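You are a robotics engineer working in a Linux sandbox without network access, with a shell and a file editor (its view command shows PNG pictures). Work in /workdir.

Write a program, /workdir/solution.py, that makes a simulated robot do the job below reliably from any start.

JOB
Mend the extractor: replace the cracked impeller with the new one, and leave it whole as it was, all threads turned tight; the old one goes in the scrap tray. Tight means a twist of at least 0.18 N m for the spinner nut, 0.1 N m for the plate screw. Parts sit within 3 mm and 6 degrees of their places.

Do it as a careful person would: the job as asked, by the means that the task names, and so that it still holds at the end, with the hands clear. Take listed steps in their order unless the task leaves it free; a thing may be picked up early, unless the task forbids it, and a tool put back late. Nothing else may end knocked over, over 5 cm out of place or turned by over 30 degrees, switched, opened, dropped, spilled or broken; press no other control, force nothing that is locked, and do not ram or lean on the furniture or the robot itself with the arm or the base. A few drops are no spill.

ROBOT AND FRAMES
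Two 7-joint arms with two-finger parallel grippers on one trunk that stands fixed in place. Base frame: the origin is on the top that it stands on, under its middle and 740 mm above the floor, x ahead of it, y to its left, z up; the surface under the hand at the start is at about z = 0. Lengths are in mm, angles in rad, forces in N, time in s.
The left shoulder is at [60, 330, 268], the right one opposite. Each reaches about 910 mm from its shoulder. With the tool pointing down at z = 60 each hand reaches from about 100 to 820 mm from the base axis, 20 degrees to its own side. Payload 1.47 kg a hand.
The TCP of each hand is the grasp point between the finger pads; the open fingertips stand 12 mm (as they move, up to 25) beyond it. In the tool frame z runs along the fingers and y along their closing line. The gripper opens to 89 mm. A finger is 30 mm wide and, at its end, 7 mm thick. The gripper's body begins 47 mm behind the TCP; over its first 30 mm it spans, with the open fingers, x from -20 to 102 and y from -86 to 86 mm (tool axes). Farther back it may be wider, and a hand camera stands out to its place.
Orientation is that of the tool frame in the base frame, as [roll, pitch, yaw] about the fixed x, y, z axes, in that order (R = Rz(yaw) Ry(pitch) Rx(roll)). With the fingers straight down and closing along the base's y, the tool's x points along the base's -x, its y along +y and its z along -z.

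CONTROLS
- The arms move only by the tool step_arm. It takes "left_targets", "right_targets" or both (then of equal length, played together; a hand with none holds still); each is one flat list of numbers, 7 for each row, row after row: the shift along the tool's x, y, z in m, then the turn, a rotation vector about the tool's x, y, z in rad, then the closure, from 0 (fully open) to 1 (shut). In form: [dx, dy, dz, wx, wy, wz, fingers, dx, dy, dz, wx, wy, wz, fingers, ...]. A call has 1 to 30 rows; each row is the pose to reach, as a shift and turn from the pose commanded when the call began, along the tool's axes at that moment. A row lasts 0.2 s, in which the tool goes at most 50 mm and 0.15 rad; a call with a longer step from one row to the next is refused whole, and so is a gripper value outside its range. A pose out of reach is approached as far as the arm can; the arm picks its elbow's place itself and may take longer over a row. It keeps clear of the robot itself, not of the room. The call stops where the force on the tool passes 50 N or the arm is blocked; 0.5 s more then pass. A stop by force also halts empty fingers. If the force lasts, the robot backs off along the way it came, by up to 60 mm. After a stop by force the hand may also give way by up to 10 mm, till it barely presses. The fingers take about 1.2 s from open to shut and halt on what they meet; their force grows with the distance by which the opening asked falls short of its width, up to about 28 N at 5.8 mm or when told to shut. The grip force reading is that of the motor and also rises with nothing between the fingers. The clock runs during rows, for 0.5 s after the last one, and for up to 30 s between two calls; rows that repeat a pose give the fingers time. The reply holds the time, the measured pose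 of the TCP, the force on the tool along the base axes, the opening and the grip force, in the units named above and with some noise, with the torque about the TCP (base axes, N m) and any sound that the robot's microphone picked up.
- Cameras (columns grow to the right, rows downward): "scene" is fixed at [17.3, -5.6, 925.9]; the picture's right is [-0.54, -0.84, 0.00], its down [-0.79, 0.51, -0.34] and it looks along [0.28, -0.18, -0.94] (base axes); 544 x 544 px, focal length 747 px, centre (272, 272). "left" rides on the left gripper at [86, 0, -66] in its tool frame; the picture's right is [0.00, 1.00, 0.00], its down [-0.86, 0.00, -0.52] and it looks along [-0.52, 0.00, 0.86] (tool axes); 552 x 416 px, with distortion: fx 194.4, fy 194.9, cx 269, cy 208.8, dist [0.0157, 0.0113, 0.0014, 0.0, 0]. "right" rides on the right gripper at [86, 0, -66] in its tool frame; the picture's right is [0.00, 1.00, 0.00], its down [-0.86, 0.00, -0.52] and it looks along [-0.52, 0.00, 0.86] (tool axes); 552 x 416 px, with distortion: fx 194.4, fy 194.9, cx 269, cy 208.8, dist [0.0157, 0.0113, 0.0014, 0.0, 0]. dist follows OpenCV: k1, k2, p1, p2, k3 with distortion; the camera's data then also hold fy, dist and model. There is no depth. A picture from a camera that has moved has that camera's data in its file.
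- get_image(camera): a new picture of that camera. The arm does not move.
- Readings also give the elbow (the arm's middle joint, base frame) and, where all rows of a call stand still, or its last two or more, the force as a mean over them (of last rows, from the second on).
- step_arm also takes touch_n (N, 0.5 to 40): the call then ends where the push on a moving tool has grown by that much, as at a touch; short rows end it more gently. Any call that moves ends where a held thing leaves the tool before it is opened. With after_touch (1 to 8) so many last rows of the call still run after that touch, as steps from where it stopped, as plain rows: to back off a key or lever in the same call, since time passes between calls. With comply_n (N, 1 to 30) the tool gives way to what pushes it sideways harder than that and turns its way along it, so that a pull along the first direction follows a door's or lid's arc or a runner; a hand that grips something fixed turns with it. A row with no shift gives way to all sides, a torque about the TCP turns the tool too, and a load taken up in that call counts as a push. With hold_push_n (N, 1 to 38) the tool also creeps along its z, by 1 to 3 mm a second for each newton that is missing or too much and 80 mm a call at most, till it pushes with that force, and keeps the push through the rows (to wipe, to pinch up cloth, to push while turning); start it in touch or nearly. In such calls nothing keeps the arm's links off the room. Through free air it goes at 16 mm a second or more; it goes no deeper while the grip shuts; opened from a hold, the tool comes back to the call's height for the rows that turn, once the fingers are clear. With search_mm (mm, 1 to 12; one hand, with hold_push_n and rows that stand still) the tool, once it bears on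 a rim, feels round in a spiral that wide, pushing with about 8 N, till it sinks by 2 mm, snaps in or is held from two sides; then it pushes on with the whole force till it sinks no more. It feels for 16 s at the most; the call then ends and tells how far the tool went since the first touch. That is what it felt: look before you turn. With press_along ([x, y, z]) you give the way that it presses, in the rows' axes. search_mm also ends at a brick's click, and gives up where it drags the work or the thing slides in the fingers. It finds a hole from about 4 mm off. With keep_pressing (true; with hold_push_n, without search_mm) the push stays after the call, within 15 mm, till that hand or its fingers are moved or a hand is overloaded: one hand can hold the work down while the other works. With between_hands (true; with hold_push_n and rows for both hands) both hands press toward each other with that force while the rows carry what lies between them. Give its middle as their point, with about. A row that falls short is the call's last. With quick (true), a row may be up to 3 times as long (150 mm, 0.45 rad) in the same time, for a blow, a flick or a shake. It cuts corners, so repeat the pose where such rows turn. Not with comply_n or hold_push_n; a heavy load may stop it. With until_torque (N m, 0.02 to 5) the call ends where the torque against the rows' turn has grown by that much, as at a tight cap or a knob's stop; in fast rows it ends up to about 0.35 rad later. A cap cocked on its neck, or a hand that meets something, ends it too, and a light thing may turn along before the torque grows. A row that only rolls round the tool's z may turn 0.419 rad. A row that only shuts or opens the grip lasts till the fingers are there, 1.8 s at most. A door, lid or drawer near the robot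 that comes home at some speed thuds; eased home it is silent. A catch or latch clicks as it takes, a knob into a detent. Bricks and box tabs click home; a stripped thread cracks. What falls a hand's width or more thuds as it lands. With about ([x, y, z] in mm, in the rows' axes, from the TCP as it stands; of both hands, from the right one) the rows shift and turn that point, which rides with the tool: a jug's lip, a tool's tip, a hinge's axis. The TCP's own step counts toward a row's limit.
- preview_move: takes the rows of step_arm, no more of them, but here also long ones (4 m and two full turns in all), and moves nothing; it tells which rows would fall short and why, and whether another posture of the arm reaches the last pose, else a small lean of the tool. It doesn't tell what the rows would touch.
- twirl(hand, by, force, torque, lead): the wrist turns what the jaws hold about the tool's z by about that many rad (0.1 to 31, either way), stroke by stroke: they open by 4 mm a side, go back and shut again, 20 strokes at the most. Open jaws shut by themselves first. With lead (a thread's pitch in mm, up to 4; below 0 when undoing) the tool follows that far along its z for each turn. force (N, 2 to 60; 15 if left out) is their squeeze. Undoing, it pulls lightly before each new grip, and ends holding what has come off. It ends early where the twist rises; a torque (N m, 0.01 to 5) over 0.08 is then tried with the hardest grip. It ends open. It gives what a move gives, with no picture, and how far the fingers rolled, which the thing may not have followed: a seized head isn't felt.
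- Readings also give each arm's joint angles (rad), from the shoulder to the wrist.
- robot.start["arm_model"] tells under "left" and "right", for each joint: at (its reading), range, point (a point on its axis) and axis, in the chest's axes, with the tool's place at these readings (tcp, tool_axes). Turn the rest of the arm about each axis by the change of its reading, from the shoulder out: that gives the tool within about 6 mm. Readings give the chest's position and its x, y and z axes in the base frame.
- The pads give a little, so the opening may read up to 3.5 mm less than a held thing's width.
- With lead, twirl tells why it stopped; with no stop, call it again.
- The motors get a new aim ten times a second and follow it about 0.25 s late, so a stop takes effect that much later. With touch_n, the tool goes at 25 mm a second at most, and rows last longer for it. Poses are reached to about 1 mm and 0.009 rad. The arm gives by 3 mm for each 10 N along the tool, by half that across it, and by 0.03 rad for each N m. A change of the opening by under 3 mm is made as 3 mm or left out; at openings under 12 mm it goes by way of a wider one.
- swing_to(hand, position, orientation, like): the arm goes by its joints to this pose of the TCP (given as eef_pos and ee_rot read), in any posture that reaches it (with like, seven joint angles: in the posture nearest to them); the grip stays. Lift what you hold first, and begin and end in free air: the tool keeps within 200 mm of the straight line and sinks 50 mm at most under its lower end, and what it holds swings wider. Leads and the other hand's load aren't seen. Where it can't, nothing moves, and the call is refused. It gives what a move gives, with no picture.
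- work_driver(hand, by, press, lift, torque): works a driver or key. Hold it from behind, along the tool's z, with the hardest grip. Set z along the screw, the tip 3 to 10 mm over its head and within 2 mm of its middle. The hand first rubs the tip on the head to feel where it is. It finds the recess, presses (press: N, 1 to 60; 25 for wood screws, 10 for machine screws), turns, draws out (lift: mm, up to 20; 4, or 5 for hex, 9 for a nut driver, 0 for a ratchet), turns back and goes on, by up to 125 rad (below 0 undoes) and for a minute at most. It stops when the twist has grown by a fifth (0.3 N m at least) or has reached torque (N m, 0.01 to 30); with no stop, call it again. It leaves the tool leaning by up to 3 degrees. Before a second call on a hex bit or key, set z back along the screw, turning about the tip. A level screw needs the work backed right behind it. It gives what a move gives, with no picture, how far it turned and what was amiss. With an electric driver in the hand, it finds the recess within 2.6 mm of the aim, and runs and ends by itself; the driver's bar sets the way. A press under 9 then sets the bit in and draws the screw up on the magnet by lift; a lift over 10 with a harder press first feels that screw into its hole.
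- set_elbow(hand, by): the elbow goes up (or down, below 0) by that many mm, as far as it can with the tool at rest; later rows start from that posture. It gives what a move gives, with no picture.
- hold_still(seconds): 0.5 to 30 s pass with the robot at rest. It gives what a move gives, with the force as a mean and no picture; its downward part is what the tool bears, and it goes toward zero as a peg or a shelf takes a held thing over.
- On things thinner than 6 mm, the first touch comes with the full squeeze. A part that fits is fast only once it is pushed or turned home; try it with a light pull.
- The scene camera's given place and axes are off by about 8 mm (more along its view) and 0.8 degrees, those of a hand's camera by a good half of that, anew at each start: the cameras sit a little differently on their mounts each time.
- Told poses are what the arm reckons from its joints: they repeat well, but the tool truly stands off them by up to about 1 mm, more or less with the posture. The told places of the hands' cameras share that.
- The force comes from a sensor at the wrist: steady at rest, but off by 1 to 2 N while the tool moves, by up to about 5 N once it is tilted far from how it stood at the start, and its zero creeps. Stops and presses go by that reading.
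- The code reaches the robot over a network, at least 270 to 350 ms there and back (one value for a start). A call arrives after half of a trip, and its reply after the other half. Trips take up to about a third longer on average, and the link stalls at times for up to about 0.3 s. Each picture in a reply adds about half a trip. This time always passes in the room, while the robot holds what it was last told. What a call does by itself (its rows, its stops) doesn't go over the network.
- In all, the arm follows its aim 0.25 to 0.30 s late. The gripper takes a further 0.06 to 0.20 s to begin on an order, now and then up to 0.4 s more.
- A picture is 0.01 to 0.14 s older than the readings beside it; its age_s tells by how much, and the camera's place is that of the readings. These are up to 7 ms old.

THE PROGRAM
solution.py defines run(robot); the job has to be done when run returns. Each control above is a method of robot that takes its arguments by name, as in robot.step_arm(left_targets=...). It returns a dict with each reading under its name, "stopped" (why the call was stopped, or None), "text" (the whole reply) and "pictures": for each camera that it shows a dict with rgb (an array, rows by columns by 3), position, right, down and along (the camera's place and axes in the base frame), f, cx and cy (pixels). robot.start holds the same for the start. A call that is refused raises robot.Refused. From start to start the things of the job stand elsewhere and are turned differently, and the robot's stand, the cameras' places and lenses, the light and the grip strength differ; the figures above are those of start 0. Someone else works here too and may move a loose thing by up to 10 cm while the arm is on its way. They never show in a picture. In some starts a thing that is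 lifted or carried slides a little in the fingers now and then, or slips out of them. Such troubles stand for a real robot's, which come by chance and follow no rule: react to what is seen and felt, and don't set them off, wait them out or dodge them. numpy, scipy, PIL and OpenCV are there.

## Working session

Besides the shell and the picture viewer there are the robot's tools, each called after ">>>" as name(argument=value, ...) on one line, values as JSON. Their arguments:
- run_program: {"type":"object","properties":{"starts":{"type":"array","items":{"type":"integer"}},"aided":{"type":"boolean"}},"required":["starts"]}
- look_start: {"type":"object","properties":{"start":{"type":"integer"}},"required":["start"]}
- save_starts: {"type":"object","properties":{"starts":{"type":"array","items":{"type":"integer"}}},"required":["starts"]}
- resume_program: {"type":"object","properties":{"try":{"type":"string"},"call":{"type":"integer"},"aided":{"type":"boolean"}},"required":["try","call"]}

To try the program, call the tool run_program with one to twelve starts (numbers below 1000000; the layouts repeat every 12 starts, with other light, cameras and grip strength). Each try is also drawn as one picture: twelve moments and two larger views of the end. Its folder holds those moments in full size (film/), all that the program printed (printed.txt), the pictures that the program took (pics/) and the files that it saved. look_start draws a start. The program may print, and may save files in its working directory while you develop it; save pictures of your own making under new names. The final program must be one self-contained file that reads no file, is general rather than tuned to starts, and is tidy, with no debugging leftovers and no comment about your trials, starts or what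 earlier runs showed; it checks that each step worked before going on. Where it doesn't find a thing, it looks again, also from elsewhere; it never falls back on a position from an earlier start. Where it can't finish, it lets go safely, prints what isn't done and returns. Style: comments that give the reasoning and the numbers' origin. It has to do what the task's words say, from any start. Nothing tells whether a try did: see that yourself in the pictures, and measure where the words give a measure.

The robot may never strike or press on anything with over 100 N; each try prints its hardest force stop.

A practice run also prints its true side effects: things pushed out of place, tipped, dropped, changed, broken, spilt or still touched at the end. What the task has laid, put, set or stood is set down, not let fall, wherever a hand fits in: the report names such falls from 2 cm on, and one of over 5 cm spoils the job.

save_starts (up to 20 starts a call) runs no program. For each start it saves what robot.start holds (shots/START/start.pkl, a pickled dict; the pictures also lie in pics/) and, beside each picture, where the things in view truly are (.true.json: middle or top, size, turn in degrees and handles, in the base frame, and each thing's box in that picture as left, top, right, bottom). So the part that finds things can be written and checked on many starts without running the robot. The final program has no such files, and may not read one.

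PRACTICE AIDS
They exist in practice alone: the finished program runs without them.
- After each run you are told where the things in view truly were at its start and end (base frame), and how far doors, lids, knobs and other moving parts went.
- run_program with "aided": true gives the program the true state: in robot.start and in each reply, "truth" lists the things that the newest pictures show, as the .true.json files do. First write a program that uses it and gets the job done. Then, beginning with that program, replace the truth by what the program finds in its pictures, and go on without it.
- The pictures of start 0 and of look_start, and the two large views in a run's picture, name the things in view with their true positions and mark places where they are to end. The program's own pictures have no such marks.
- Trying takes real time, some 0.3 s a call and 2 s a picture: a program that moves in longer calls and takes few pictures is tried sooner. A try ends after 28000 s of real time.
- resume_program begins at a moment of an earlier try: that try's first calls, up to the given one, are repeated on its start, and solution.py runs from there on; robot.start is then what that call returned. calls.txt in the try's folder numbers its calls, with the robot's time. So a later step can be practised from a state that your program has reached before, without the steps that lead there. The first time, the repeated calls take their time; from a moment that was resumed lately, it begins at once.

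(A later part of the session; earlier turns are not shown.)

```bash
cd /workdir; sed -n 292,375p src/g_job.py; for s in $(seq 48 59); do echo "--- $s"; grep -E "^(== |While)" runs/035_start$s/log.txt | tail -7 | cut -c1-140; done
```

```text
        arm.held = compose(inverse(view.tool), tip)
        return found

    def stow_driver(self, arm):
        def bore():
            at = self.driver.at
            at[3] = arm.unwound(at, at[3] + self.driver_turn)
            return at

        for _ in range(3):
            if not self.bring(arm, bore(), POST_TOP + 15):
                raise Trouble("there is no way back to the stand")
            self.locate(arm, self.stand)
            if np.linalg.norm(bore()[:2] - arm.load_pose()[:2]) < 12 and arm.load_pose()[2] < POST_TOP + 30:
                break
        mouth = at_height(bore(), POST_TOP)
        mouth[:2] = self.gauge_driver(arm, BORE_MOUTH, mouth, compose(mouth, pose((0, 10), 0, 0)))[:2]
        self.seat(arm, at_height(mouth, POST_TOP - 15), POST_TOP + 4)
        # The bore is long and close, so it takes some force to set a leaning driver upright.
        if self.lower(arm, at_height(mouth, self.driver.home), 10) > 6:
            raise Trouble("the driver sticks in its stand")
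        self.release(arm)

    def turn_screws(self, undo):
        arm = self.take_driver()
        for k in (0, 1):
            if self.fast[k] == undo and not any(self.turn_screw(arm, k, undo) for _ in range(4)):
                raise Trouble("a plate screw doesn't " + ("come out" if undo else "go tight"))
            self.fast[k] = not undo
        self.stow_driver(arm)

    def turn_screw(self, arm, k, undo):
        """Turns a screw free or tight; gives up where the tip's height shows that it left the recess or slid.

        Strokes of whole quarter turns keep the cross in line with its recess.
        """
        def spot(aside=0.0):
            return place(self.housing.pose, (SCREWS[k][0], SCREWS[k][1] + aside, 0))

        for _ in range(3):
            start, end = self.begin_strokes(arm, spot(), (SCREW_IN, CARRY), undo)
            self.locate(arm, self.housing)
            if np.linalg.norm(spot()[:2] - arm.load_pose()[:2]) < 12 and arm.load_pose()[2] < CARRY + 10:
                break
        aside = 18 * np.sign(np.sin(self.housing.pose[3] - start) + 1e-9)  # the shaft mustn't hide the screw
        axis = self.gauge_driver(arm, SCREW_HEAD, pose(spot(), self.levels[k], 0), pose(spot(aside), PLATE_TOP, start))
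        arm.align(arm.carrying(pose(axis, SCREW_OUT + SCREW_RECESS + 3, start)))

        climb, level, spare, done = SCREW_PITCH * (end - start) / (2 * np.pi), self.levels[k], 0.0, False
        for stroke in range(int(9 * SCREW_PITCH / abs(climb))):
            self.lower(arm, pose(axis, level, start))
            arm.wait(2, hold_push_n=7)
            if arm.load_pose()[2] > level + 1.5:
                self.wiggle(arm, 1.0, 0.2, 4)
            if undo:
                arm.roll(axis, end, 0.4, hold_push_n=7)
            else:  # fast rows overshoot, so they are kept for where the screw is far from home
                tight = self.wind(arm, axis, end, 0.12 if level + climb < SCREW_IN + 1 else 0.4, 9, 0.18, 2)
            tip = arm.load_pose()[2]
            lost = stroke > 0 and abs(tip - np.clip(level + climb, SCREW_IN, SCREW_OUT)) > 1.5
            if not lost:
                level = self.levels[k] = tip
                spare += climb * (tip > SCREW_OUT - 0.8)
                done = spare > 1.4 * SCREW_PITCH if undo else tight and tip < SCREW_IN + 1.2
            # Slowly off the screw, lest the tip take a free one along.
            arm.move(arm.carrying(pose(axis, max(tip, level) + SCREW_RECESS + 3, arm.load_yaw)), 2)
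            if lost or done or (not undo and tight):
                break
            arm.roll(axis, start, 0.4)
        arm.move(arm.carrying(pose(axis, CARRY, arm.load_yaw)), 2)
        return done

    def nut_holds(self, arm):
        """Whether the nut is on its thread: a pull of 2 mm then takes about 5 N."""
        start = arm.pose
        arm.play([at_height(arm.aim, start[2] + up) for up in (0, 1, 2.2, 2.2, 2.2)])
        holds = arm.pose[2] < start[2] + 1.2
        if holds:
            arm.move(at_height(arm.aim, start[2]))
        return holds

    def regrip_nut(self, arm, axis, yaw):
        arm.grip(40)
        arm.held = inverse(pose((0, 0), self.nut.grip_height, 0))
--- 48
== STEP 3 undoing the plate screws at call 74 cpu 11
While undoing the plate screws: a plate screw doesn't come out.
While undoing the plate screws: the driver sticks in its stand.
== STEP 4 taking off the plate at call 378 cpu 17
While taking off the plate: left hand: stopped in row 6 (left hand): the held thing left the tool; the commanded pose is now the measured on
While freeing the hands: the left hand has no way back to its rest.
== FAILED taking off the plate
--- 49
== STEP 4 taking off the plate at call 222 cpu 15
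== STEP 5 taking off the spinner nut at call 240 cpu 16
== STEP 6 putting the cracked impeller in the tray at call 308 cpu 16
While putting the cracked impeller in the tray: no hand can reach the old impeller.
While putting the cracked impeller in the tray: no hand can reach the old impeller.
While putting the cracked impeller in the tray: no hand can reach the old impeller.
== FAILED putting the cracked impeller in the tray
--- 50
== STEP 6 putting the cracked impeller in the tray at call 329 cpu 14
== STEP 7 putting in the new impeller at call 346 cpu 15
== STEP 8 tightening the spinner nut at call 364 cpu 15
While tightening the spinner nut: the spinner nut doesn't catch its thread.
While tightening the spinner nut: the spinner nut doesn't catch its thread.
While tightening the spinner nut: the spinner nut doesn't catch its thread.
== FAILED tightening the spinner nut
--- 51
== STEP 2 taking off the grille at call 46 cpu 11
== STEP 3 undoing the plate screws at call 73 cpu 12
== STEP 4 taking off the plate at call 245 cpu 14
== STEP 5 taking off the spinner nut at call 262 cpu 14
While taking off the spinner nut: left hand: stopped in row 2 (left hand): the force on the tool passed its limit at 162 N (the readings are
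While freeing the hands: left hand: stopped in row 3 (left hand): the force on the tool passed its limit at 109 N (the readings are from aft
== FAILED taking off the spinner nut
--- 52
== STEP 4 taking off the plate at call 269 cpu 14
== STEP 5 taking off the spinner nut at call 294 cpu 15
== STEP 6 putting the cracked impeller in the tray at call 364 cpu 16
While putting the cracked impeller in the tray: no hand can reach the old impeller.
While putting the cracked impeller in the tray: no hand can reach the old impeller.
While putting the cracked impeller in the tray: no hand can reach the old impeller.
== FAILED putting the cracked impeller in the tray
--- 53
== STEP 4 taking off the plate at call 207 cpu 13
== STEP 5 taking off the spinner nut at call 224 cpu 13
== STEP 6 putting the cracked impeller in the tray at call 294 cpu 14
While putting the cracked impeller in the tray: no hand can reach the old impeller.
While putting the cracked impeller in the tray: no hand can reach the old impeller.
While putting the cracked impeller in the tray: no hand can reach the old impeller.
== FAILED putting the cracked impeller in the tray
--- 54
== STEP 4 taking off the plate at call 210 cpu 13
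== STEP 5 taking off the spinner nut at call 228 cpu 13
== STEP 6 putting the cracked impeller in the tray at call 296 cpu 14
While putting the cracked impeller in the tray: no hand can reach the old impeller.
While putting the cracked impeller in the tray: no hand can reach the old impeller.
While putting the cracked impeller in the tray: no hand can reach the old impeller.
== FAILED putting the cracked impeller in the tray
--- 55
== STEP 2 taking off the grille at call 47 cpu 11
== STEP 3 undoing the plate screws at call 75 cpu 12
While undoing the plate screws: a plate screw doesn't come out.
== STEP 4 taking off the plate at call 499 cpu 19
While taking off the plate: there is no free spot for the plate.
While freeing the hands: there is no free spot for the plate.
== FAILED taking off the plate
--- 56
== STEP 4 taking off the plate at call 209 cpu 13
== STEP 5 taking off the spinner nut at call 228 cpu 14
== STEP 6 putting the cracked impeller in the tray at call 296 cpu 14
While putting the cracked impeller in the tray: no hand can reach the old impeller.
While putting the cracked impeller in the tray: no hand can reach the old impeller.
While putting the cracked impeller in the tray: no hand can reach the old impeller.
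== FAILED putting the cracked impeller in the tray
--- 57
== STEP 2 taking off the grille at call 46 cpu 10
== STEP 3 undoing the plate screws at call 73 cpu 11
== STEP 4 taking off the plate at call 203 cpu 13
While taking off the plate: the plate doesn't come free.
While taking off the plate: the plate doesn't come free.
While taking off the plate: the plate doesn't come free.
== FAILED taking off the plate
--- 58
== STEP 1 making room to work at call 40 cpu 9
== STEP 2 taking off the grille at call 54 cpu 10
== STEP 3 undoing the plate screws at call 80 cpu 11
While undoing the plate screws: no hand can reach the driver.
While undoing the plate screws: no hand can reach the driver.
While undoing the plate screws: no hand can reach the driver.
== FAILED undoing the plate screws
--- 59
== STEP 1 making room to work at call 46 cpu 10
== STEP 2 taking off the grille at call 46 cpu 10
== STEP 3 undoing the plate screws at call 71 cpu 11
== STEP 4 taking off the plate at call 268 cpu 15
While taking off the plate: there is no free spot for the plate.
While freeing the hands: there is no free spot for the plate.
== FAILED taking off the plate
```

```bash
cd /workdir; tail -22 runs/035_start51/log.txt | cut -c1-220; echo; grep -n "STEP 8" runs/035_start50/log.txt; sed -n '/STEP 7/,$p' runs/035_start50/log.txt | head -90 | cut -c1-200
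```

```text
  #319 t794 l grip n1  (165.5 -135.9 79.2 y57.5 l-0.1,0.0) F[-0.1  0.2 -0.2] Mz0.02 w40.3  
  #320 t798 l regrip_nut n13  (165.0 -136.2 79.5 y-212.0 l0.0,-0.1) F[ 0.2  0.1 -0.2] Mz0.01 w40.3  
  #321 t799 l grip n1  (165.2 -135.9 79.3 y-211.9 l-0.0,-0.2) F[ 0.6  0.9 -0.2] Mz0.02 w27.3  
  #322 t803 l take_off_nut n13  (165.5 -136.4 80.2 y57.8 l0.1,0.2) F[ 0.2  0.7 -0.4] Mz0.01 w27.3  
  #323 t805 l nut_holds n5  (165.4 -136.0 81.9 y57.8 l0.1,0.2) F[ 0.   0.3 -0.5] Mz0.01 w27.3  
  #324 t808 l lift n10 t7 (165.1 -136.5 107.2 y57.8 l0.1,0.2) F[-0.1  0.4 -0.5] Mz0.01 w27.3  
  #325 t809 l lift n1  (165.0 -136.2 107.6 y57.8 l0.1,0.2) F[ 0.   0.3 -0.5] Mz0.01 w27.3  
  #327 t815 l travel n25  (578.0 99.4 105.5 y-24.1 l-1.0,0.4) F[-5.5  1.5 -1.6] Mz-0.05 w27.3  
      screws [([391.0, 313.0, 9.0], [0.0, 18.0], 0), ([291.0, 242.0, 9.0], [0.0, 18.0], 0)]
    fit[29] nut x1 (573.6 101.3 70.8 y-24.1 l-4.7,2.0) share 0.78 moved 7.1 err [-5.19  2.7 ] dyaw 0.0 true z [75.0, 96.0] tilt 1
    fit[29] nut x1 (572.7 101.9 69.8 y-24.1 l-3.8,1.6) share 0.89 moved 5.6 err [-5.96  3.22] dyaw 0.0 true z [75.0, 96.0] tilt 1
    fit[29] nut x1 (584.0 96.8 75.6 y-24.1 l-1.0,0.4) share 0.00 moved 0.0 err [ 5.83 -2.18] dyaw 0.0 true z [75.0, 96.0] tilt 1
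  #329 t817 l park n2  (578.9 96.4 88.2 y-24.9 l-2.8,0.8) F[-7.3  2.2 -1.7] Mz0.02 w27.3 row 2 (left hand): the force on the tool passed its limit at 162 
While taking off the spinner nut: left hand: stopped in row 2 (left hand): the force on the tool passed its limit at 162 N (the readings are from after the stop); the commanded pose is now the measured one.
  #330 t818 l free_hands n1  (580.6 95.8 91.5 y-24.9 l-2.6,0.8) F[-2.4  1.1 -1.4] Mz0.00 w27.3  
  #331 t820 r free_hands n1  (299.5 -329.8 389.5 y25.8 l-0.3,0.1) F[ 0.4  0.5 -0.2] Mz0.01 w54.9  
  #332 t822 l free_hands n6 t5 (580.8 95.2 104.1 y-25.0 l-2.6,0.8) F[-4.5  0.9 -0.6] Mz-0.07 w27.3  
  #333 t824 l lift n10 t7 (580.8 95.0 127.5 y-24.9 l-2.6,0.8) F[-2.5  0.6 -2.3] Mz-0.04 w27.3  
  #334 t826 l lift n1  (581.0 95.0 128.4 y-25.0 l-2.6,0.8) F[-2.3  0.1 -1.6] Mz-0.09 w27.3  
  #336 t828 l travel n3  (583.5 94.8 124.4 y-24.3 l-4.6,1.2) F[-0.3  0.2 -0.4] Mz0.01 w27.3 row 3 (left hand): the force on the tool passed its limit at 109 
While freeing the hands: left hand: stopped in row 3 (left hand): the force on the tool passed its limit at 109 N (the readings are from after the stop); the commanded pose is now the measured one.
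== FAILED taking off the spinner nut

469:== STEP 8 tightening the spinner nut at call 364 cpu 15
== STEP 7 putting in the new impeller at call 346 cpu 15
  #348 t838 r travel n13  (159.1 88.4 105.2 y67.4 l-0.3,-0.2) F[-0.3 -0.2  0.2] Mz-0.02 w38.4  
      screws [([549.0, -343.0, 9.0], [0.0, 18.0], 0), ([454.0, -419.0, 9.0], [0.0, 18.0], 0)]
    search new impeller (159.0 91.0 0.0 y0.0 l0.0,0.0) 0.68
    fit[33] new impeller x1 (158.9 90.7 0.0 y0.0 l0.0,0.0) share 1.00 moved 2.1 err [0.87 0.65] dyaw 0.0 true z [0.0, 34.0] tilt 0
    fit[33] new impeller x1 (158.9 90.7 0.0 y0.0 l0.0,0.0) share 1.00 moved 0.3 err [0.87 0.65] dyaw 0.0 true z [0.0, 34.0] tilt 0
  #350 t840 r align n3  (158.7 91.0 105.1 y67.4 l-0.3,-0.2) F[-0.2 -0.1 -0.2] Mz-0.02 w38.4  
  #351 t844 r fetch n14 t5 (158.7 90.5 38.6 y67.4 l0.3,-0.2) F[-0.3 -0.2  0.1] Mz-0.02 w38.4  
  #352 t845 r grip n1  (158.8 90.5 38.7 y67.4 l0.3,-0.2) F[-0.4 -0.1  0.1] Mz-0.02 w23.6  
  #353 t848 r lift n10 t7 (159.0 90.4 62.6 y67.4 l0.3,-0.2) F[ 0.  -0.2 -0.2] Mz-0.02 w23.6  
  #354 t850 r lift n5  (159.0 90.3 116.4 y67.4 l0.2,-0.3) F[-0.4 -0.2 -0.5] Mz-0.03 w23.6  
  #356 t853 r travel n10  (175.2 -98.1 116.8 y67.4 l-0.1,0.2) F[-0.4 -0.2 -0.3] Mz-0.02 w23.6  
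      screws [([549.0, -343.0, 9.0], [0.0, 18.0], 0), ([454.0, -419.0, 9.0], [0.0, 18.0], 0)]
    search housing (175.0 -97.8 0.0 y17.2 l0.0,0.0) 0.47
    fit[34] housing x1 (175.1 -97.7 0.0 y286.7 l0.0,0.0) share 0.75 moved 0.1 err [-0.63 -0.7 ] dyaw -0.3 true z [0.0, 62.0] tilt 0
    fit[34] housing x1 (175.1 -97.7 0.0 y286.7 l0.0,0.0) share 0.75 moved 0.1 err [-0.63 -0.7 ] dyaw -0.3 true z [0.0, 62.0] tilt 0
      screws [([549.0, -343.0, 9.0], [0.0, 18.0], 0), ([454.0, -419.0, 9.0], [0.0, 18.0], 0)]
    fit[35] new impeller x1 (175.7 -97.7 77.7 y67.4 l0.0,0.6) share 0.89 moved 1.3 err [0.72 0.53] dyaw 0.0 true z [78.0, 113.0] tilt 1
    fit[35] new impeller x1 (173.0 -103.8 78.8 y67.4 l-0.1,0.2) share 0.00 moved 0.0 err [-2.05 -5.71] dyaw 0.0 true z [78.0, 113.0] tilt 1
    fit[35] new impeller x1 (175.8 -97.0 78.1 y67.4 l-0.1,0.3) share 0.89 moved 4.7 err [0.78 1.06] dyaw 0.0 true z [78.0, 113.0] tilt 1
  #359 t856 r align n3  (174.5 -98.7 105.7 y67.4 l-0.3,-0.3) F[-0.3  0.  -0.5] Mz-0.02 w23.6  
  #360 t858 r lower n15 t3 (174.6 -98.3 92.0 y67.5 l-0.4,-0.5) F[-0.1  0.  -0.6] Mz-0.02 w23.6 row 6 (right hand): the force on the tool changed by as much as  
  #361 t862 r wiggle n18 h3 (175.1 -99.1 75.9 y67.5 l-0.4,-0.5) F[-0.4  0.8 -0.7] Mz-0.02 w23.6  
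  #362 t865 r lower n8 t3 (175.1 -98.3 50.8 y67.5 l-0.4,-0.5) F[-0.1 -0.1  0.3] Mz-0.03 w23.6 row 8 (right hand): the force on the tool changed by as much as  
  #363 t866 r grip n1  (175.1 -98.3 50.7 y67.5 l-0.4,-0.5) F[-0.2 -0.1 -0.1] Mz-0.02 w37.6  
  #364 t868 r release n5  (174.7 -97.9 116.4 y67.5 l-0.5,-0.6) F[-0.4 -0.1  0.1] Mz-0.03 w37.6  
== STEP 8 tightening the spinner nut at call 364 cpu 15
  #366 t872 r travel n9  (259.6 160.3 95.5 y68.0 l0.1,0.1) F[-0.2  0.1  0. ] Mz-0.02 w43.6  
      screws [([549.0, -343.0, 9.0], [0.0, 18.0], 0)]
    search nut (263.6 166.8 0.0 y0.0 l0.0,0.0) 0.72
    fit[36] nut x1 (260.8 162.6 0.0 y68.1 l0.0,0.0) share 0.44 moved 3.1 err [-1.2 -1.4] dyaw 0.0 true z [0.0, 20.0] tilt 0
    fit[36] nut x1 (263.4 165.8 0.0 y68.1 l0.0,0.0) share 0.56 moved 1.0 err [1.41 1.81] dyaw 0.0 true z [0.0, 20.0] tilt 0
  #368 t874 r align n3  (263.0 165.4 95.9 y68.4 l0.0,0.1) F[-0.2  0.   0.1] Mz-0.03 w43.6  
  #369 t875 r align n3  (263.5 166.5 95.7 y67.9 l0.1,0.1) F[-0.4  0.  -0.2] Mz-0.02 w43.6  
  #370 t877 r align n3  (263.0 165.7 95.8 y68.4 l0.1,0.1) F[-0.4  0.   0.2] Mz-0.02 w43.6  
  #371 t880 r fetch n14 t5 (263.6 165.5 30.0 y68.4 l0.1,0.1) F[-0.4 -0.2 -0.1] Mz-0.02 w43.6  
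  #372 t882 r grip n1  (263.5 165.5 30.2 y68.4 l0.1,0.1) F[-0.5 -0.2  0.1] Mz-0.02 w27.2  
  #373 t885 r lift n10 t7 (263.3 166.1 54.5 y68.4 l0.1,0.1) F[-0.3 -0.1  0.1] Mz-0.03 w27.2  
  #374 t887 r lift n5  (263.0 166.2 107.8 y68.4 l0.1,0.1) F[-0.2  0.2  0.1] Mz-0.01 w27.2  
  #376 t892 r travel n19  (174.1 -97.5 108.0 y198.4 l0.1,-0.1) F[-0.5 -0.1 -0.3] Mz-0.02 w27.2  
      screws [([549.0, -343.0, 9.0], [0.0, 18.0], 0)]
    search housing (175.1 -97.7 0.0 y17.2 l0.0,0.0) 0.50
    fit[37] housing x1 (175.3 -96.4 0.0 y286.9 l0.0,0.0) share 0.65 moved 1.3 err [0.53 2.57] dyaw -0.1 true z [0.0, 62.0] tilt 0
    fit[37] housing x1 (175.3 -96.4 0.0 y286.9 l0.0,0.0) share 0.65 moved 1.3 err [0.53 2.57] dyaw -0.1 true z [0.0, 62.0] tilt 0
      screws [([549.0, -343.0, 9.0], [0.0, 18.0], 0)]
    fit[38] nut x1 (179.4 -96.6 72.9 y198.4 l3.8,1.2) share 0.76 moved 7.4 err [4.05 0.62] dyaw 0.0 true z [78.0, 98.0] tilt 0
    fit[38] nut x1 (180.7 -96.0 71.7 y198.4 l3.4,1.0) share 0.86 moved 6.4 err [5.33 1.19] dyaw 0.0 true z [78.0, 98.0] tilt 0
    fit[38] nut x1 (177.7 -97.4 74.6 y198.4 l3.8,1.2) share 0.52 moved 10.1 err [ 2.35 -0.22] dyaw 0.0 true z [78.0, 98.0] tilt 0
  #379 t895 r align n3  (166.5 -99.0 93.5 y198.9 l-3.1,-1.1) F[-0.3 -0.3 -0.3] Mz-0.01 w27.2  
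  #380 t896 r lower n3 t3 (166.8 -98.5 85.3 y198.9 l-3.1,-1.1) F[-0.4 -0.3  0.8] Mz-0.02 w27.2 row 3 (right hand): the force on the tool changed by as much as  
    refused row 1 steps farther than a row can; nothing moved
  #380 t896 r put_on_nut n17 h4 (166.8 -98.5 85.3 y198.9 l-3.1,-1.1) F[-0.4 -0.3  0.8] Mz-0.02 w27.2 row 3 (right hand): the force on the tool changed by as much as  
  #382 t906 r put_on_nut n35 h4 (177.6 -105.5 85.2 y-71.6 l1.1,-3.3) F[ 1.3 -1.   4.1] Mz-0.02 w27.2  
  #383 t908 r nut_holds n5  (177.5 -104.8 87.5 y-71.3 l1.2,-3.3) F[0.1 0.  0. ] Mz-0.02 w27.2  
  #384 t909 r put_on_nut n3  (177.4 -105.2 94.0 y-71.3 l1.2,-3.3) F[-0.2  0.  -0.4] Mz-0.03 w27.2  
    refused row 1 steps farther than a row can; nothing moved
  #384 t909 r put_on_nut n13  (177.4 -105.2 94.0 y-71.3 l1.2,-3.3) F[-0.2  0.  -0.4] Mz-0.03 w27.2  
  #386 t918 r put_on_nut n35  (166.2 -98.8 94.0 y198.5 l-3.4,-1.2) F[-0.4 -0.1 -0.2] Mz-0.03 w27.2  
  #387 t920 r align n3  (166.3 -98.0 94.0 y198.5 l-3.4,-1.2) F[-0.3  0.1 -0.1] Mz-0.02 w27.2  
  #388 t922 r align n3  (165.9 -98.9 94.0 y198.5 l-3.4,-1.2) F[-0.2 -0.2  0.2] Mz-0.02 w27.2  
  #389 t923 r align n3  (167.0 -99.2 94.0 y198.5 l-3.4,-1.2) F[-0.4 -0.1  0. ] Mz-0.02 w27.2  
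  #390 t925 r lower n4 t3 (167.1 -99.2 85.1 y198.5 l-3.4,-1.2) F[-0.2 -0.5  0.7] Mz-0.01 w27.2 row 4 (right hand): the force on the tool changed by as much as  
  #391 t929 r wiggle n18 h3 (167.0 -99.6 85.1 y198.5 l-3.4,-1.2) F[ 0.2 -0.3  0.7] Mz-0.02 w27.2  
    refused row 1 steps farther than a row can; nothing moved
  #391 t929 r put_on_nut n17 h4 (167.0 -99.6 85.1 y198.5 l-3.4,-1.2) F[ 0.2 -0.3  0.7] Mz-0.02 w27.2  
  #393 t939 r put_on_nut n35 h4 (177.9 -105.6 85.3 y-71.6 l0.9,-3.3) F[ 0.4 -0.5  4.3] Mz-0.02 w27.2  
  #394 t941 r nut_holds n5  (177.1 -105.1 87.0 y-71.3 l0.8,-3.3) F[ 0.   0.1 -0.3] Mz-0.02 w27.2  
  #395 t942 r put_on_nut n3  (177.4 -104.6 93.9 y-71.2 l0.9,-3.3) F[ 0.1  0.  -0.2] Mz-0.03 w27.2  
    refused row 1 steps farther than a row can; nothing moved
  #395 t942 r put_on_nut n13  (177.4 -104.6 93.9 y-71.2 l0.9,-3.3) F[ 0.1  0.  -0.2] Mz-0.03 w27.2  
  #397 t951 r put_on_nut n35  (166.6 -98.5 94.4 y198.6 l-3.2,-1.0) F[-0.1  0.   0. ] Mz-0.02 w27.2  
  #398 t953 r align n3  (166.6 -98.6 94.0 y198.5 l-3.3,-0.9) F[-0.4  0.1 -0.2] Mz-0.02 w27.2  
  #399 t955 r lower n4 t3 (166.4 -99.3 85.0 y198.5 l-3.3,-0.9) F[-0.4 -0.5  0.8] Mz-0.03 w27.2 row 4 (right hand): the force on the tool changed by as much as  
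  #400 t959 r wiggle n18 h3 (166.5 -99.1 85.0 y198.5 l-3.3,-0.9) F[-0.1 -0.5  1.1] Mz-0.03 w27.2  
    refused row 1 steps farther than a row can; nothing moved
  #400 t959 r put_on_nut n17 h4 (166.5 -99.1 85.0 y198.5 l-3.3,-0.9) F[-0.1 -0.5  1.1] Mz-0.03 w27.2  
  #402 t968 r put_on_nut n35 h4 (178.0 -105.6 85.1 y-71.7 l1.2,-3.4) F[ 1.8 -0.6  4.2] Mz-0.03 w27.2  
  #403 t970 r nut_holds n5  (177.4 -104.9 86.9 y-71.3 l1.4,-3.4) F[0.  0.2 0.1] Mz-0.03 w27.2  
  #404 t972 r put_on_nut n3  (177.5 -105.2 93.4 y-71.3 l1.4,-3.4) F[-0.2  0.1  0. ] Mz-0.03 w27.2  
    refused row 1 steps farther than a row can; nothing moved
  #404 t972 r put_on_nut n13  (177.5 -105.2 93.4 y-71.3 l1.4,-3.4) F[-0.2  0.1  0. ] Mz-0.03 w27.2  
  #406 t981 r put_on_nut n35  (166.5 -98.7 93.6 y198.7 l-3.3,-1.2) F[-0.2  0.1  0.1] Mz-0.02 w27.2  
  #407 t983 r align n3  (166.6 -98.5 94.0 y198.6 l-3.3,-1.2) F[-0.4  0.  -0.1] Mz-0.02 w27.2  
  #408 t985 r lower n4 t3 (166.1 -99.3 85.1 y198.6 l-3.3,-1.2) F[-0.2 -0.4  0.5] Mz-0.03 w27.2 row 4 (right hand): the force on the tool changed by as much as  
  #409 t989 r wiggle n18 h3 (166.9 -98.7 84.9 y198.6 l-3.5,-1.3) F[ 0.9 -0.4  2.7] Mz-0.02 w27.2  
    refused row 1 steps farther than a row can; nothing moved
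  #409 t989 r put_on_nut n17 h4 (166.9 -98.7 84.9 y198.6 l-3.5,-1.3) F[ 0.9 -0.4  2.7] Mz-0.02 w27.2  
  #411 t998 r put_on_nut n35 h4 (177.8 -105.6 85.0 y-71.5 l1.2,-3.3) F[-0.5 -0.2  4.2] Mz-0.03 w27.2  
  #412 t1000 r nut_holds n5  (178.0 -105.1 87.7 y-71.3 l1.1,-3.2) F[-0.1 -0.1  0. ] Mz-0.03 w27.2  
  #413 t1002 r put_on_nut n3  (178.0 -105.4 94.0 y-71.3 l1.1,-3.2) F[-0.3  0.2  0. ] Mz-0.03 w27.2  
```

```bash
cd /workdir; cat dev/e36.py; python3 dev/e36.py 35 2>&1 | cut -c1-260 | head -60
```

```text
import re,sys,glob
for f in sorted(glob.glob('/workdir/runs/%03d_start*/log.txt'%int(sys.argv[1]))):
    L=open(f).read().split('\n'); out=[]; off=None; prev=None
    for l in L:
        m=re.match(r'\s+#(\d+) t\d+ \w (\w+) n(\d+) (\S*) \((\S+) (\S+) (\S+) y(\S+) .*Mz(\S+) w',l)
        if m:
            c,who,n,o,x,y,z,yaw,mz=m.groups()
            if who=='gauge_driver' and o=='h5': off=float(z)-56
            if who in('turn_screw','wind') and o.startswith('h') and int(n)>4: out.append('%.1f%s'%(float(z)-off,'' if abs(float(mz))<0.08 else '!(%s #%s)'%(mz,c)))
            if who=='wiggle': out.append('w')
        m=re.search(r'screw x1 \((\S+) (\S+) (\S+) .*true z \[(\S+), (\S+)\]',l)
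        if m: out.append('\n    [see %s true %.0f]'%(m.group(3),float(m.group(5)[:-0 or None])-3))
        if 'STEP 4' in l: break
    print(f.split('/')[-2],' '.join(out))
035_start48 
    [see 56.9 true 57] 57.7 58.2 56.3 
    [see 58.5 true 59] 59.9 60.6 61.5 62.2 63.0 59.8 
    [see 63.0 true 63] 62.8 60.6 
    [see 62.8 true 63] 62.8 60.3 
    [see 62.7 true 63] 62.9 62.8 
    [see 56.7 true 57] 57.5 58.3 59.0 60.0 60.4 61.1 61.5 w 62.6 58.5 
    [see 62.2 true 63] 63.2 63.1
035_start49 
    [see 57.2 true 57] 57.2 58.0 58.6 59.4 60.3 60.9 61.3 62.3 62.3 
    [see 56.8 true 57] 57.5 57.9 58.8 59.5 60.0 60.7 61.6 62.2 62.3
035_start50 
    [see 57.3 true 57] 57.4 57.9 57.7 58.6 58.2 59.2 59.1 59.7 59.9 60.5 60.5 61.5 61.4 62.0 62.0 62.7 62.8 62.6 
    [see 57.3 true 57] 57.8 57.5 57.6 58.2 58.1 58.7 58.9 59.6 59.6 60.3 60.2 61.1 61.0 61.8 61.8 62.5 62.4 63.0
035_start51 
    [see 57.2 true 57] 58.1 57.7 57.3 58.4 58.1 59.2 58.8 59.9 59.5 60.6 60.4 61.3 61.0 62.1 61.9 62.9 62.5 63.1 
    [see 57.3 true 57] 57.9 57.5 57.3 58.1 58.1 59.0 58.8 59.6 59.3 60.4 60.1 61.0 61.0 61.8 61.5 62.4 62.4 62.8
035_start52 
    [see 56.7 true 57] 57.5 w 58.2 59.0 59.7 60.2 w 60.7 62.5 62.1 62.8 
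    [see 57.0 true 57] 57.6 58.4 59.9 59.6 60.4 61.1 57.2 
    [see 61.2 true 62] 62.7 61.1 
    [see 62.7 true 63] 63.0 61.2 
    [see 62.9 true 63] 63.0 62.9!(-0.34 #253)
035_start53 
    [see 57.0 true 57] 57.8 58.4 59.1 59.8 60.7 61.3 61.8 62.9 62.8 
    [see 56.8 true 57] 57.4 58.1 58.7 59.5 60.2 60.8 61.6 62.2 62.5
035_start54 
    [see 57.0 true 57] 57.6 58.2 58.9 59.9 60.6 61.2 61.7 62.7 62.8 
    [see 57.2 true 57] 57.4 58.3 58.9 59.6 60.3 61.1 61.9 62.7 62.7
035_start55 
    [see 57.2 true 57] 58.0 57.2 w 56.1 55.7 
    [see 56.9 true 57] 57.2 57.8 w 57.9 58.2 55.7 55.7 
    [see 58.0 true 59] w 58.8 58.9 55.5 55.4 
    [see 58.7 true 60] 59.6 60.2 w 55.9 55.9 
    [see 60.8 true 60] 60.3 61.0 61.0!(0.08 #245) 61.6 61.5 62.4 62.4 62.8 
    [see 57.3 true 57] 58.2 57.4 57.3 57.5 57.5 57.8 57.8 58.0 58.0 58.4 58.3 58.4 58.4 58.7 58.6 59.0 58.8 58.9 59.1 59.3 59.4 59.6 59.4 59.7 59.8 60.2 60.0 60.5 60.4 60.5 60.6 60.6 60.8 61.0 60.8 61.3 61.3 61.2 61.5 61.7 61.4 61.9 61.8!(0.08 #382) 62.2 62.1 
    [see 62.6 true 63] 62.9 63.0 63.8 63.1!(-0.54 #433) w 55.9 55.6!(-0.09 #439) 
    [see 63.3 true 63] 63.3 63.2 63.4 63.1 63.2 63.4 63.3 63.3 63.3 63.2 63.1 63.2
035_start56 
    [see 57.0 true 57] 57.6 58.1 58.8 59.6 60.2 60.9 61.8 62.4 62.5 
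    [see 56.7 true 57] 57.5 58.2 59.0 59.5 60.3 61.0 61.8 62.5 62.6
035_start57 
    [see 56.9 true 57] 58.2 58.7 59.4 59.9 60.6 61.5 62.3 62.9 
    [see 56.9 true 57] 57.9 58.7 59.3 60.0 60.6 61.4 62.2 62.7
035_start58 
035_start59 
    [see 57.1 true 57] 57.5 58.2 55.1 
    [see 58.4 true 59] 59.9 60.3 59.5 
    [see 60.5 true 61] 61.8 62.6 62.7 
    [see 57.2 true 57] 57.4 58.2 58.8 59.7 60.4 57.0 
    [see 60.7 true 61] 60.0 60.9 58.6 
    [see 61.1 true 63] w 62.9!(-0.48 #244) 62.9
```

```bash
cd /workdir; tail -32 runs/035_start48/log.txt | cut -c1-230; cat dev/ed.py
```

```text
    fit[50] driver x1 (93.2 -512.3 99.6 y-121.5 l0.6,0.7) share 0.89 moved 1.0 err [2.34 3.06] dyaw 5.5 true z [99.0, 305.0] tilt 85
    fit[50] driver x1 (93.6 -511.5 100.2 y-121.5 l0.4,0.3) share 0.89 moved 5.8 err [2.29 3.09] dyaw 5.5 true z [99.0, 305.0] tilt 85
    fit[50] driver x1 (91.0 -515.7 101.3 y-121.6 l1.4,2.0) share 0.75 moved 1.8 err [1.52 1.91] dyaw 5.4 true z [99.0, 305.0] tilt 85
  #368 t736 r gauge_driver n1  (102.9 -519.1 271.6 y-121.5 l-0.3,-0.4) F[0.  0.3 0. ] Mz-0.03 w32.0  
  #369 t738 r lower n6 t3 (102.3 -519.2 257.2 y-121.5 l-0.3,-0.3) F[0.  0.  0.7] Mz-0.02 w32.0 row 6 (right hand): the force on the tool changed by as much as  
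  #370 t740 r gauge_driver n4 h5 (102.8 -519.1 257.2 y-121.5 l-0.1,-0.3) F[-0.5  0.5  5.2] Mz-0.02 w32.0  
  #372 t742 r gauge_driver n3  (102.7 -518.1 271.4 y-121.5 l-0.2,-0.4) F[-0.1 -0.2 -0.2] Mz-0.03 w32.0  
    fit[51] driver x1 (102.1 -518.9 85.0 y-121.7 l0.2,0.4) share 0.94 moved 0.4 err [1.45 2.75] dyaw 5.3 true z [85.0, 290.0] tilt 86
    fit[51] bore x1 (94.3 -512.0 84.9 y-121.3 l0.0,0.0) share 1.00 moved 0.2 
  #373 t744 r align n3  (94.4 -513.6 261.2 y-121.0 l0.1,-0.7) F[ 0.4  0.  -0.4] Mz-0.01 w32.0  
  #374 t745 r align n3  (95.5 -513.2 261.1 y-121.0 l0.1,-0.7) F[ 0.1  0.1 -0.2] Mz-0.02 w32.0  
  #375 t747 r lower n6 t3 (95.3 -513.0 238.0 y-121.1 l0.1,-0.8) F[ 0.2 -0.1 -0.2] Mz-0.02 w32.0  
  #376 t752 r lower n15 t10 (95.1 -513.7 184.3 y-121.3 l-0.2,-1.0) F[0.  0.2 1.1] Mz-0.02 w32.0 row 15 (right hand): the force on the tool changed by as much as 
  #377 t754 r grip n1  (95.8 -513.2 184.3 y-121.3 l-0.1,-0.9) F[-0.1  0.   0.9] Mz-0.02 w54.7  
  #378 t755 r release n5  (95.0 -513.3 250.1 y-121.3 l-0.1,-0.9) F[0.  0.1 1. ] Mz-0.03 w54.7  
== STEP 4 taking off the plate at call 378 cpu 17
  #380 t761 r travel n21  (299.2 -329.4 390.6 y25.8 l0.1,-0.0) F[-0.3 -0.2  0.4] Mz-0.03 w54.7  
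  #382 t767 l travel n23  (220.2 -171.0 139.0 y-57.0 l0.2,0.1) F[1.4 0.2 0.2] Mz0.00 w88.7  
      screws [([233.0, -111.0, 57.0], [48.0, 66.0], 0), ([208.0, -230.0, 57.0], [48.0, 66.0], 0)]
    search housing (220.7 -172.6 0.0 y79.1 l0.0,0.0) 0.48
    fit[52] housing x1 (221.1 -170.2 0.0 y258.0 l0.0,0.0) share 0.55 moved 0.4 err [-0.31  0.29] dyaw -0.0 true z [0.0, 62.0] tilt 0
    fit[52] housing x1 (221.1 -170.2 0.0 y258.0 l0.0,0.0) share 0.55 moved 2.4 err [-0.31  0.29] dyaw -0.0 true z [0.0, 62.0] tilt 0
  #384 t769 l align n3  (221.2 -169.8 138.3 y-57.0 l0.2,0.1) F[1.4 0.4 0.3] Mz0.00 w88.7  
  #385 t773 l fetch n14 t5 (221.4 -169.8 72.8 y-57.0 l0.2,0.1) F[1.4 0.2 0.3] Mz0.00 w88.7  
  #386 t775 l grip n1  (221.1 -170.2 73.4 y-57.0 l0.2,0.2) F[0.8 0.3 2.9] Mz-0.01 w81.9  
  #387 t777 l lift n10 t7 (221.5 -170.6 86.4 y-57.0 l-0.2,0.1) F[1.3 0.5 0.3] Mz0.00 w13.6 row 6 (left hand): the held thing left the tool; the commanded p 
While taking off the plate: left hand: stopped in row 6 (left hand): the held thing left the tool; the commanded pose is now the measured one.
  #388 t778 l free_hands n1  (221.5 -170.5 86.4 y-56.9 l-0.1,0.0) F[1.4 0.3 0.5] Mz0.00 w0.0  
  #389 t779 r free_hands n1  (298.6 -328.7 390.6 y25.7 l0.1,0.1) F[ 0.  -0.3  0.7] Mz-0.03 w54.7  
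  #390 t782 l free_hands n7  (221.3 -170.3 152.6 y-56.9 l-0.1,0.2) F[1.1 0.3 0.1] Mz-0.01 w0.0  
While freeing the hands: the left hand has no way back to its rest.
== FAILED taking off the plate
def sub(fn, old, new):
    import glob; fn=glob.glob('/workdir/src/'+fn+'*.py')[0] if len(fn)==1 else fn
    s=open(fn).read(); assert s.count(old)==1,(fn,old[:60],s.count(old)); open(fn,'w').write(s.replace(old,new))
def between(fn, a, b, new):
    import glob; fn=glob.glob('/workdir/src/'+fn+'*.py')[0] if len(fn)==1 else fn
    s=open(fn).read(); assert s.count(a)==1,(fn,a,s.count(a)); i=s.index(a); j=s.index(b,i); open(fn,'w').write(s[:i]+new+s[j:])
```

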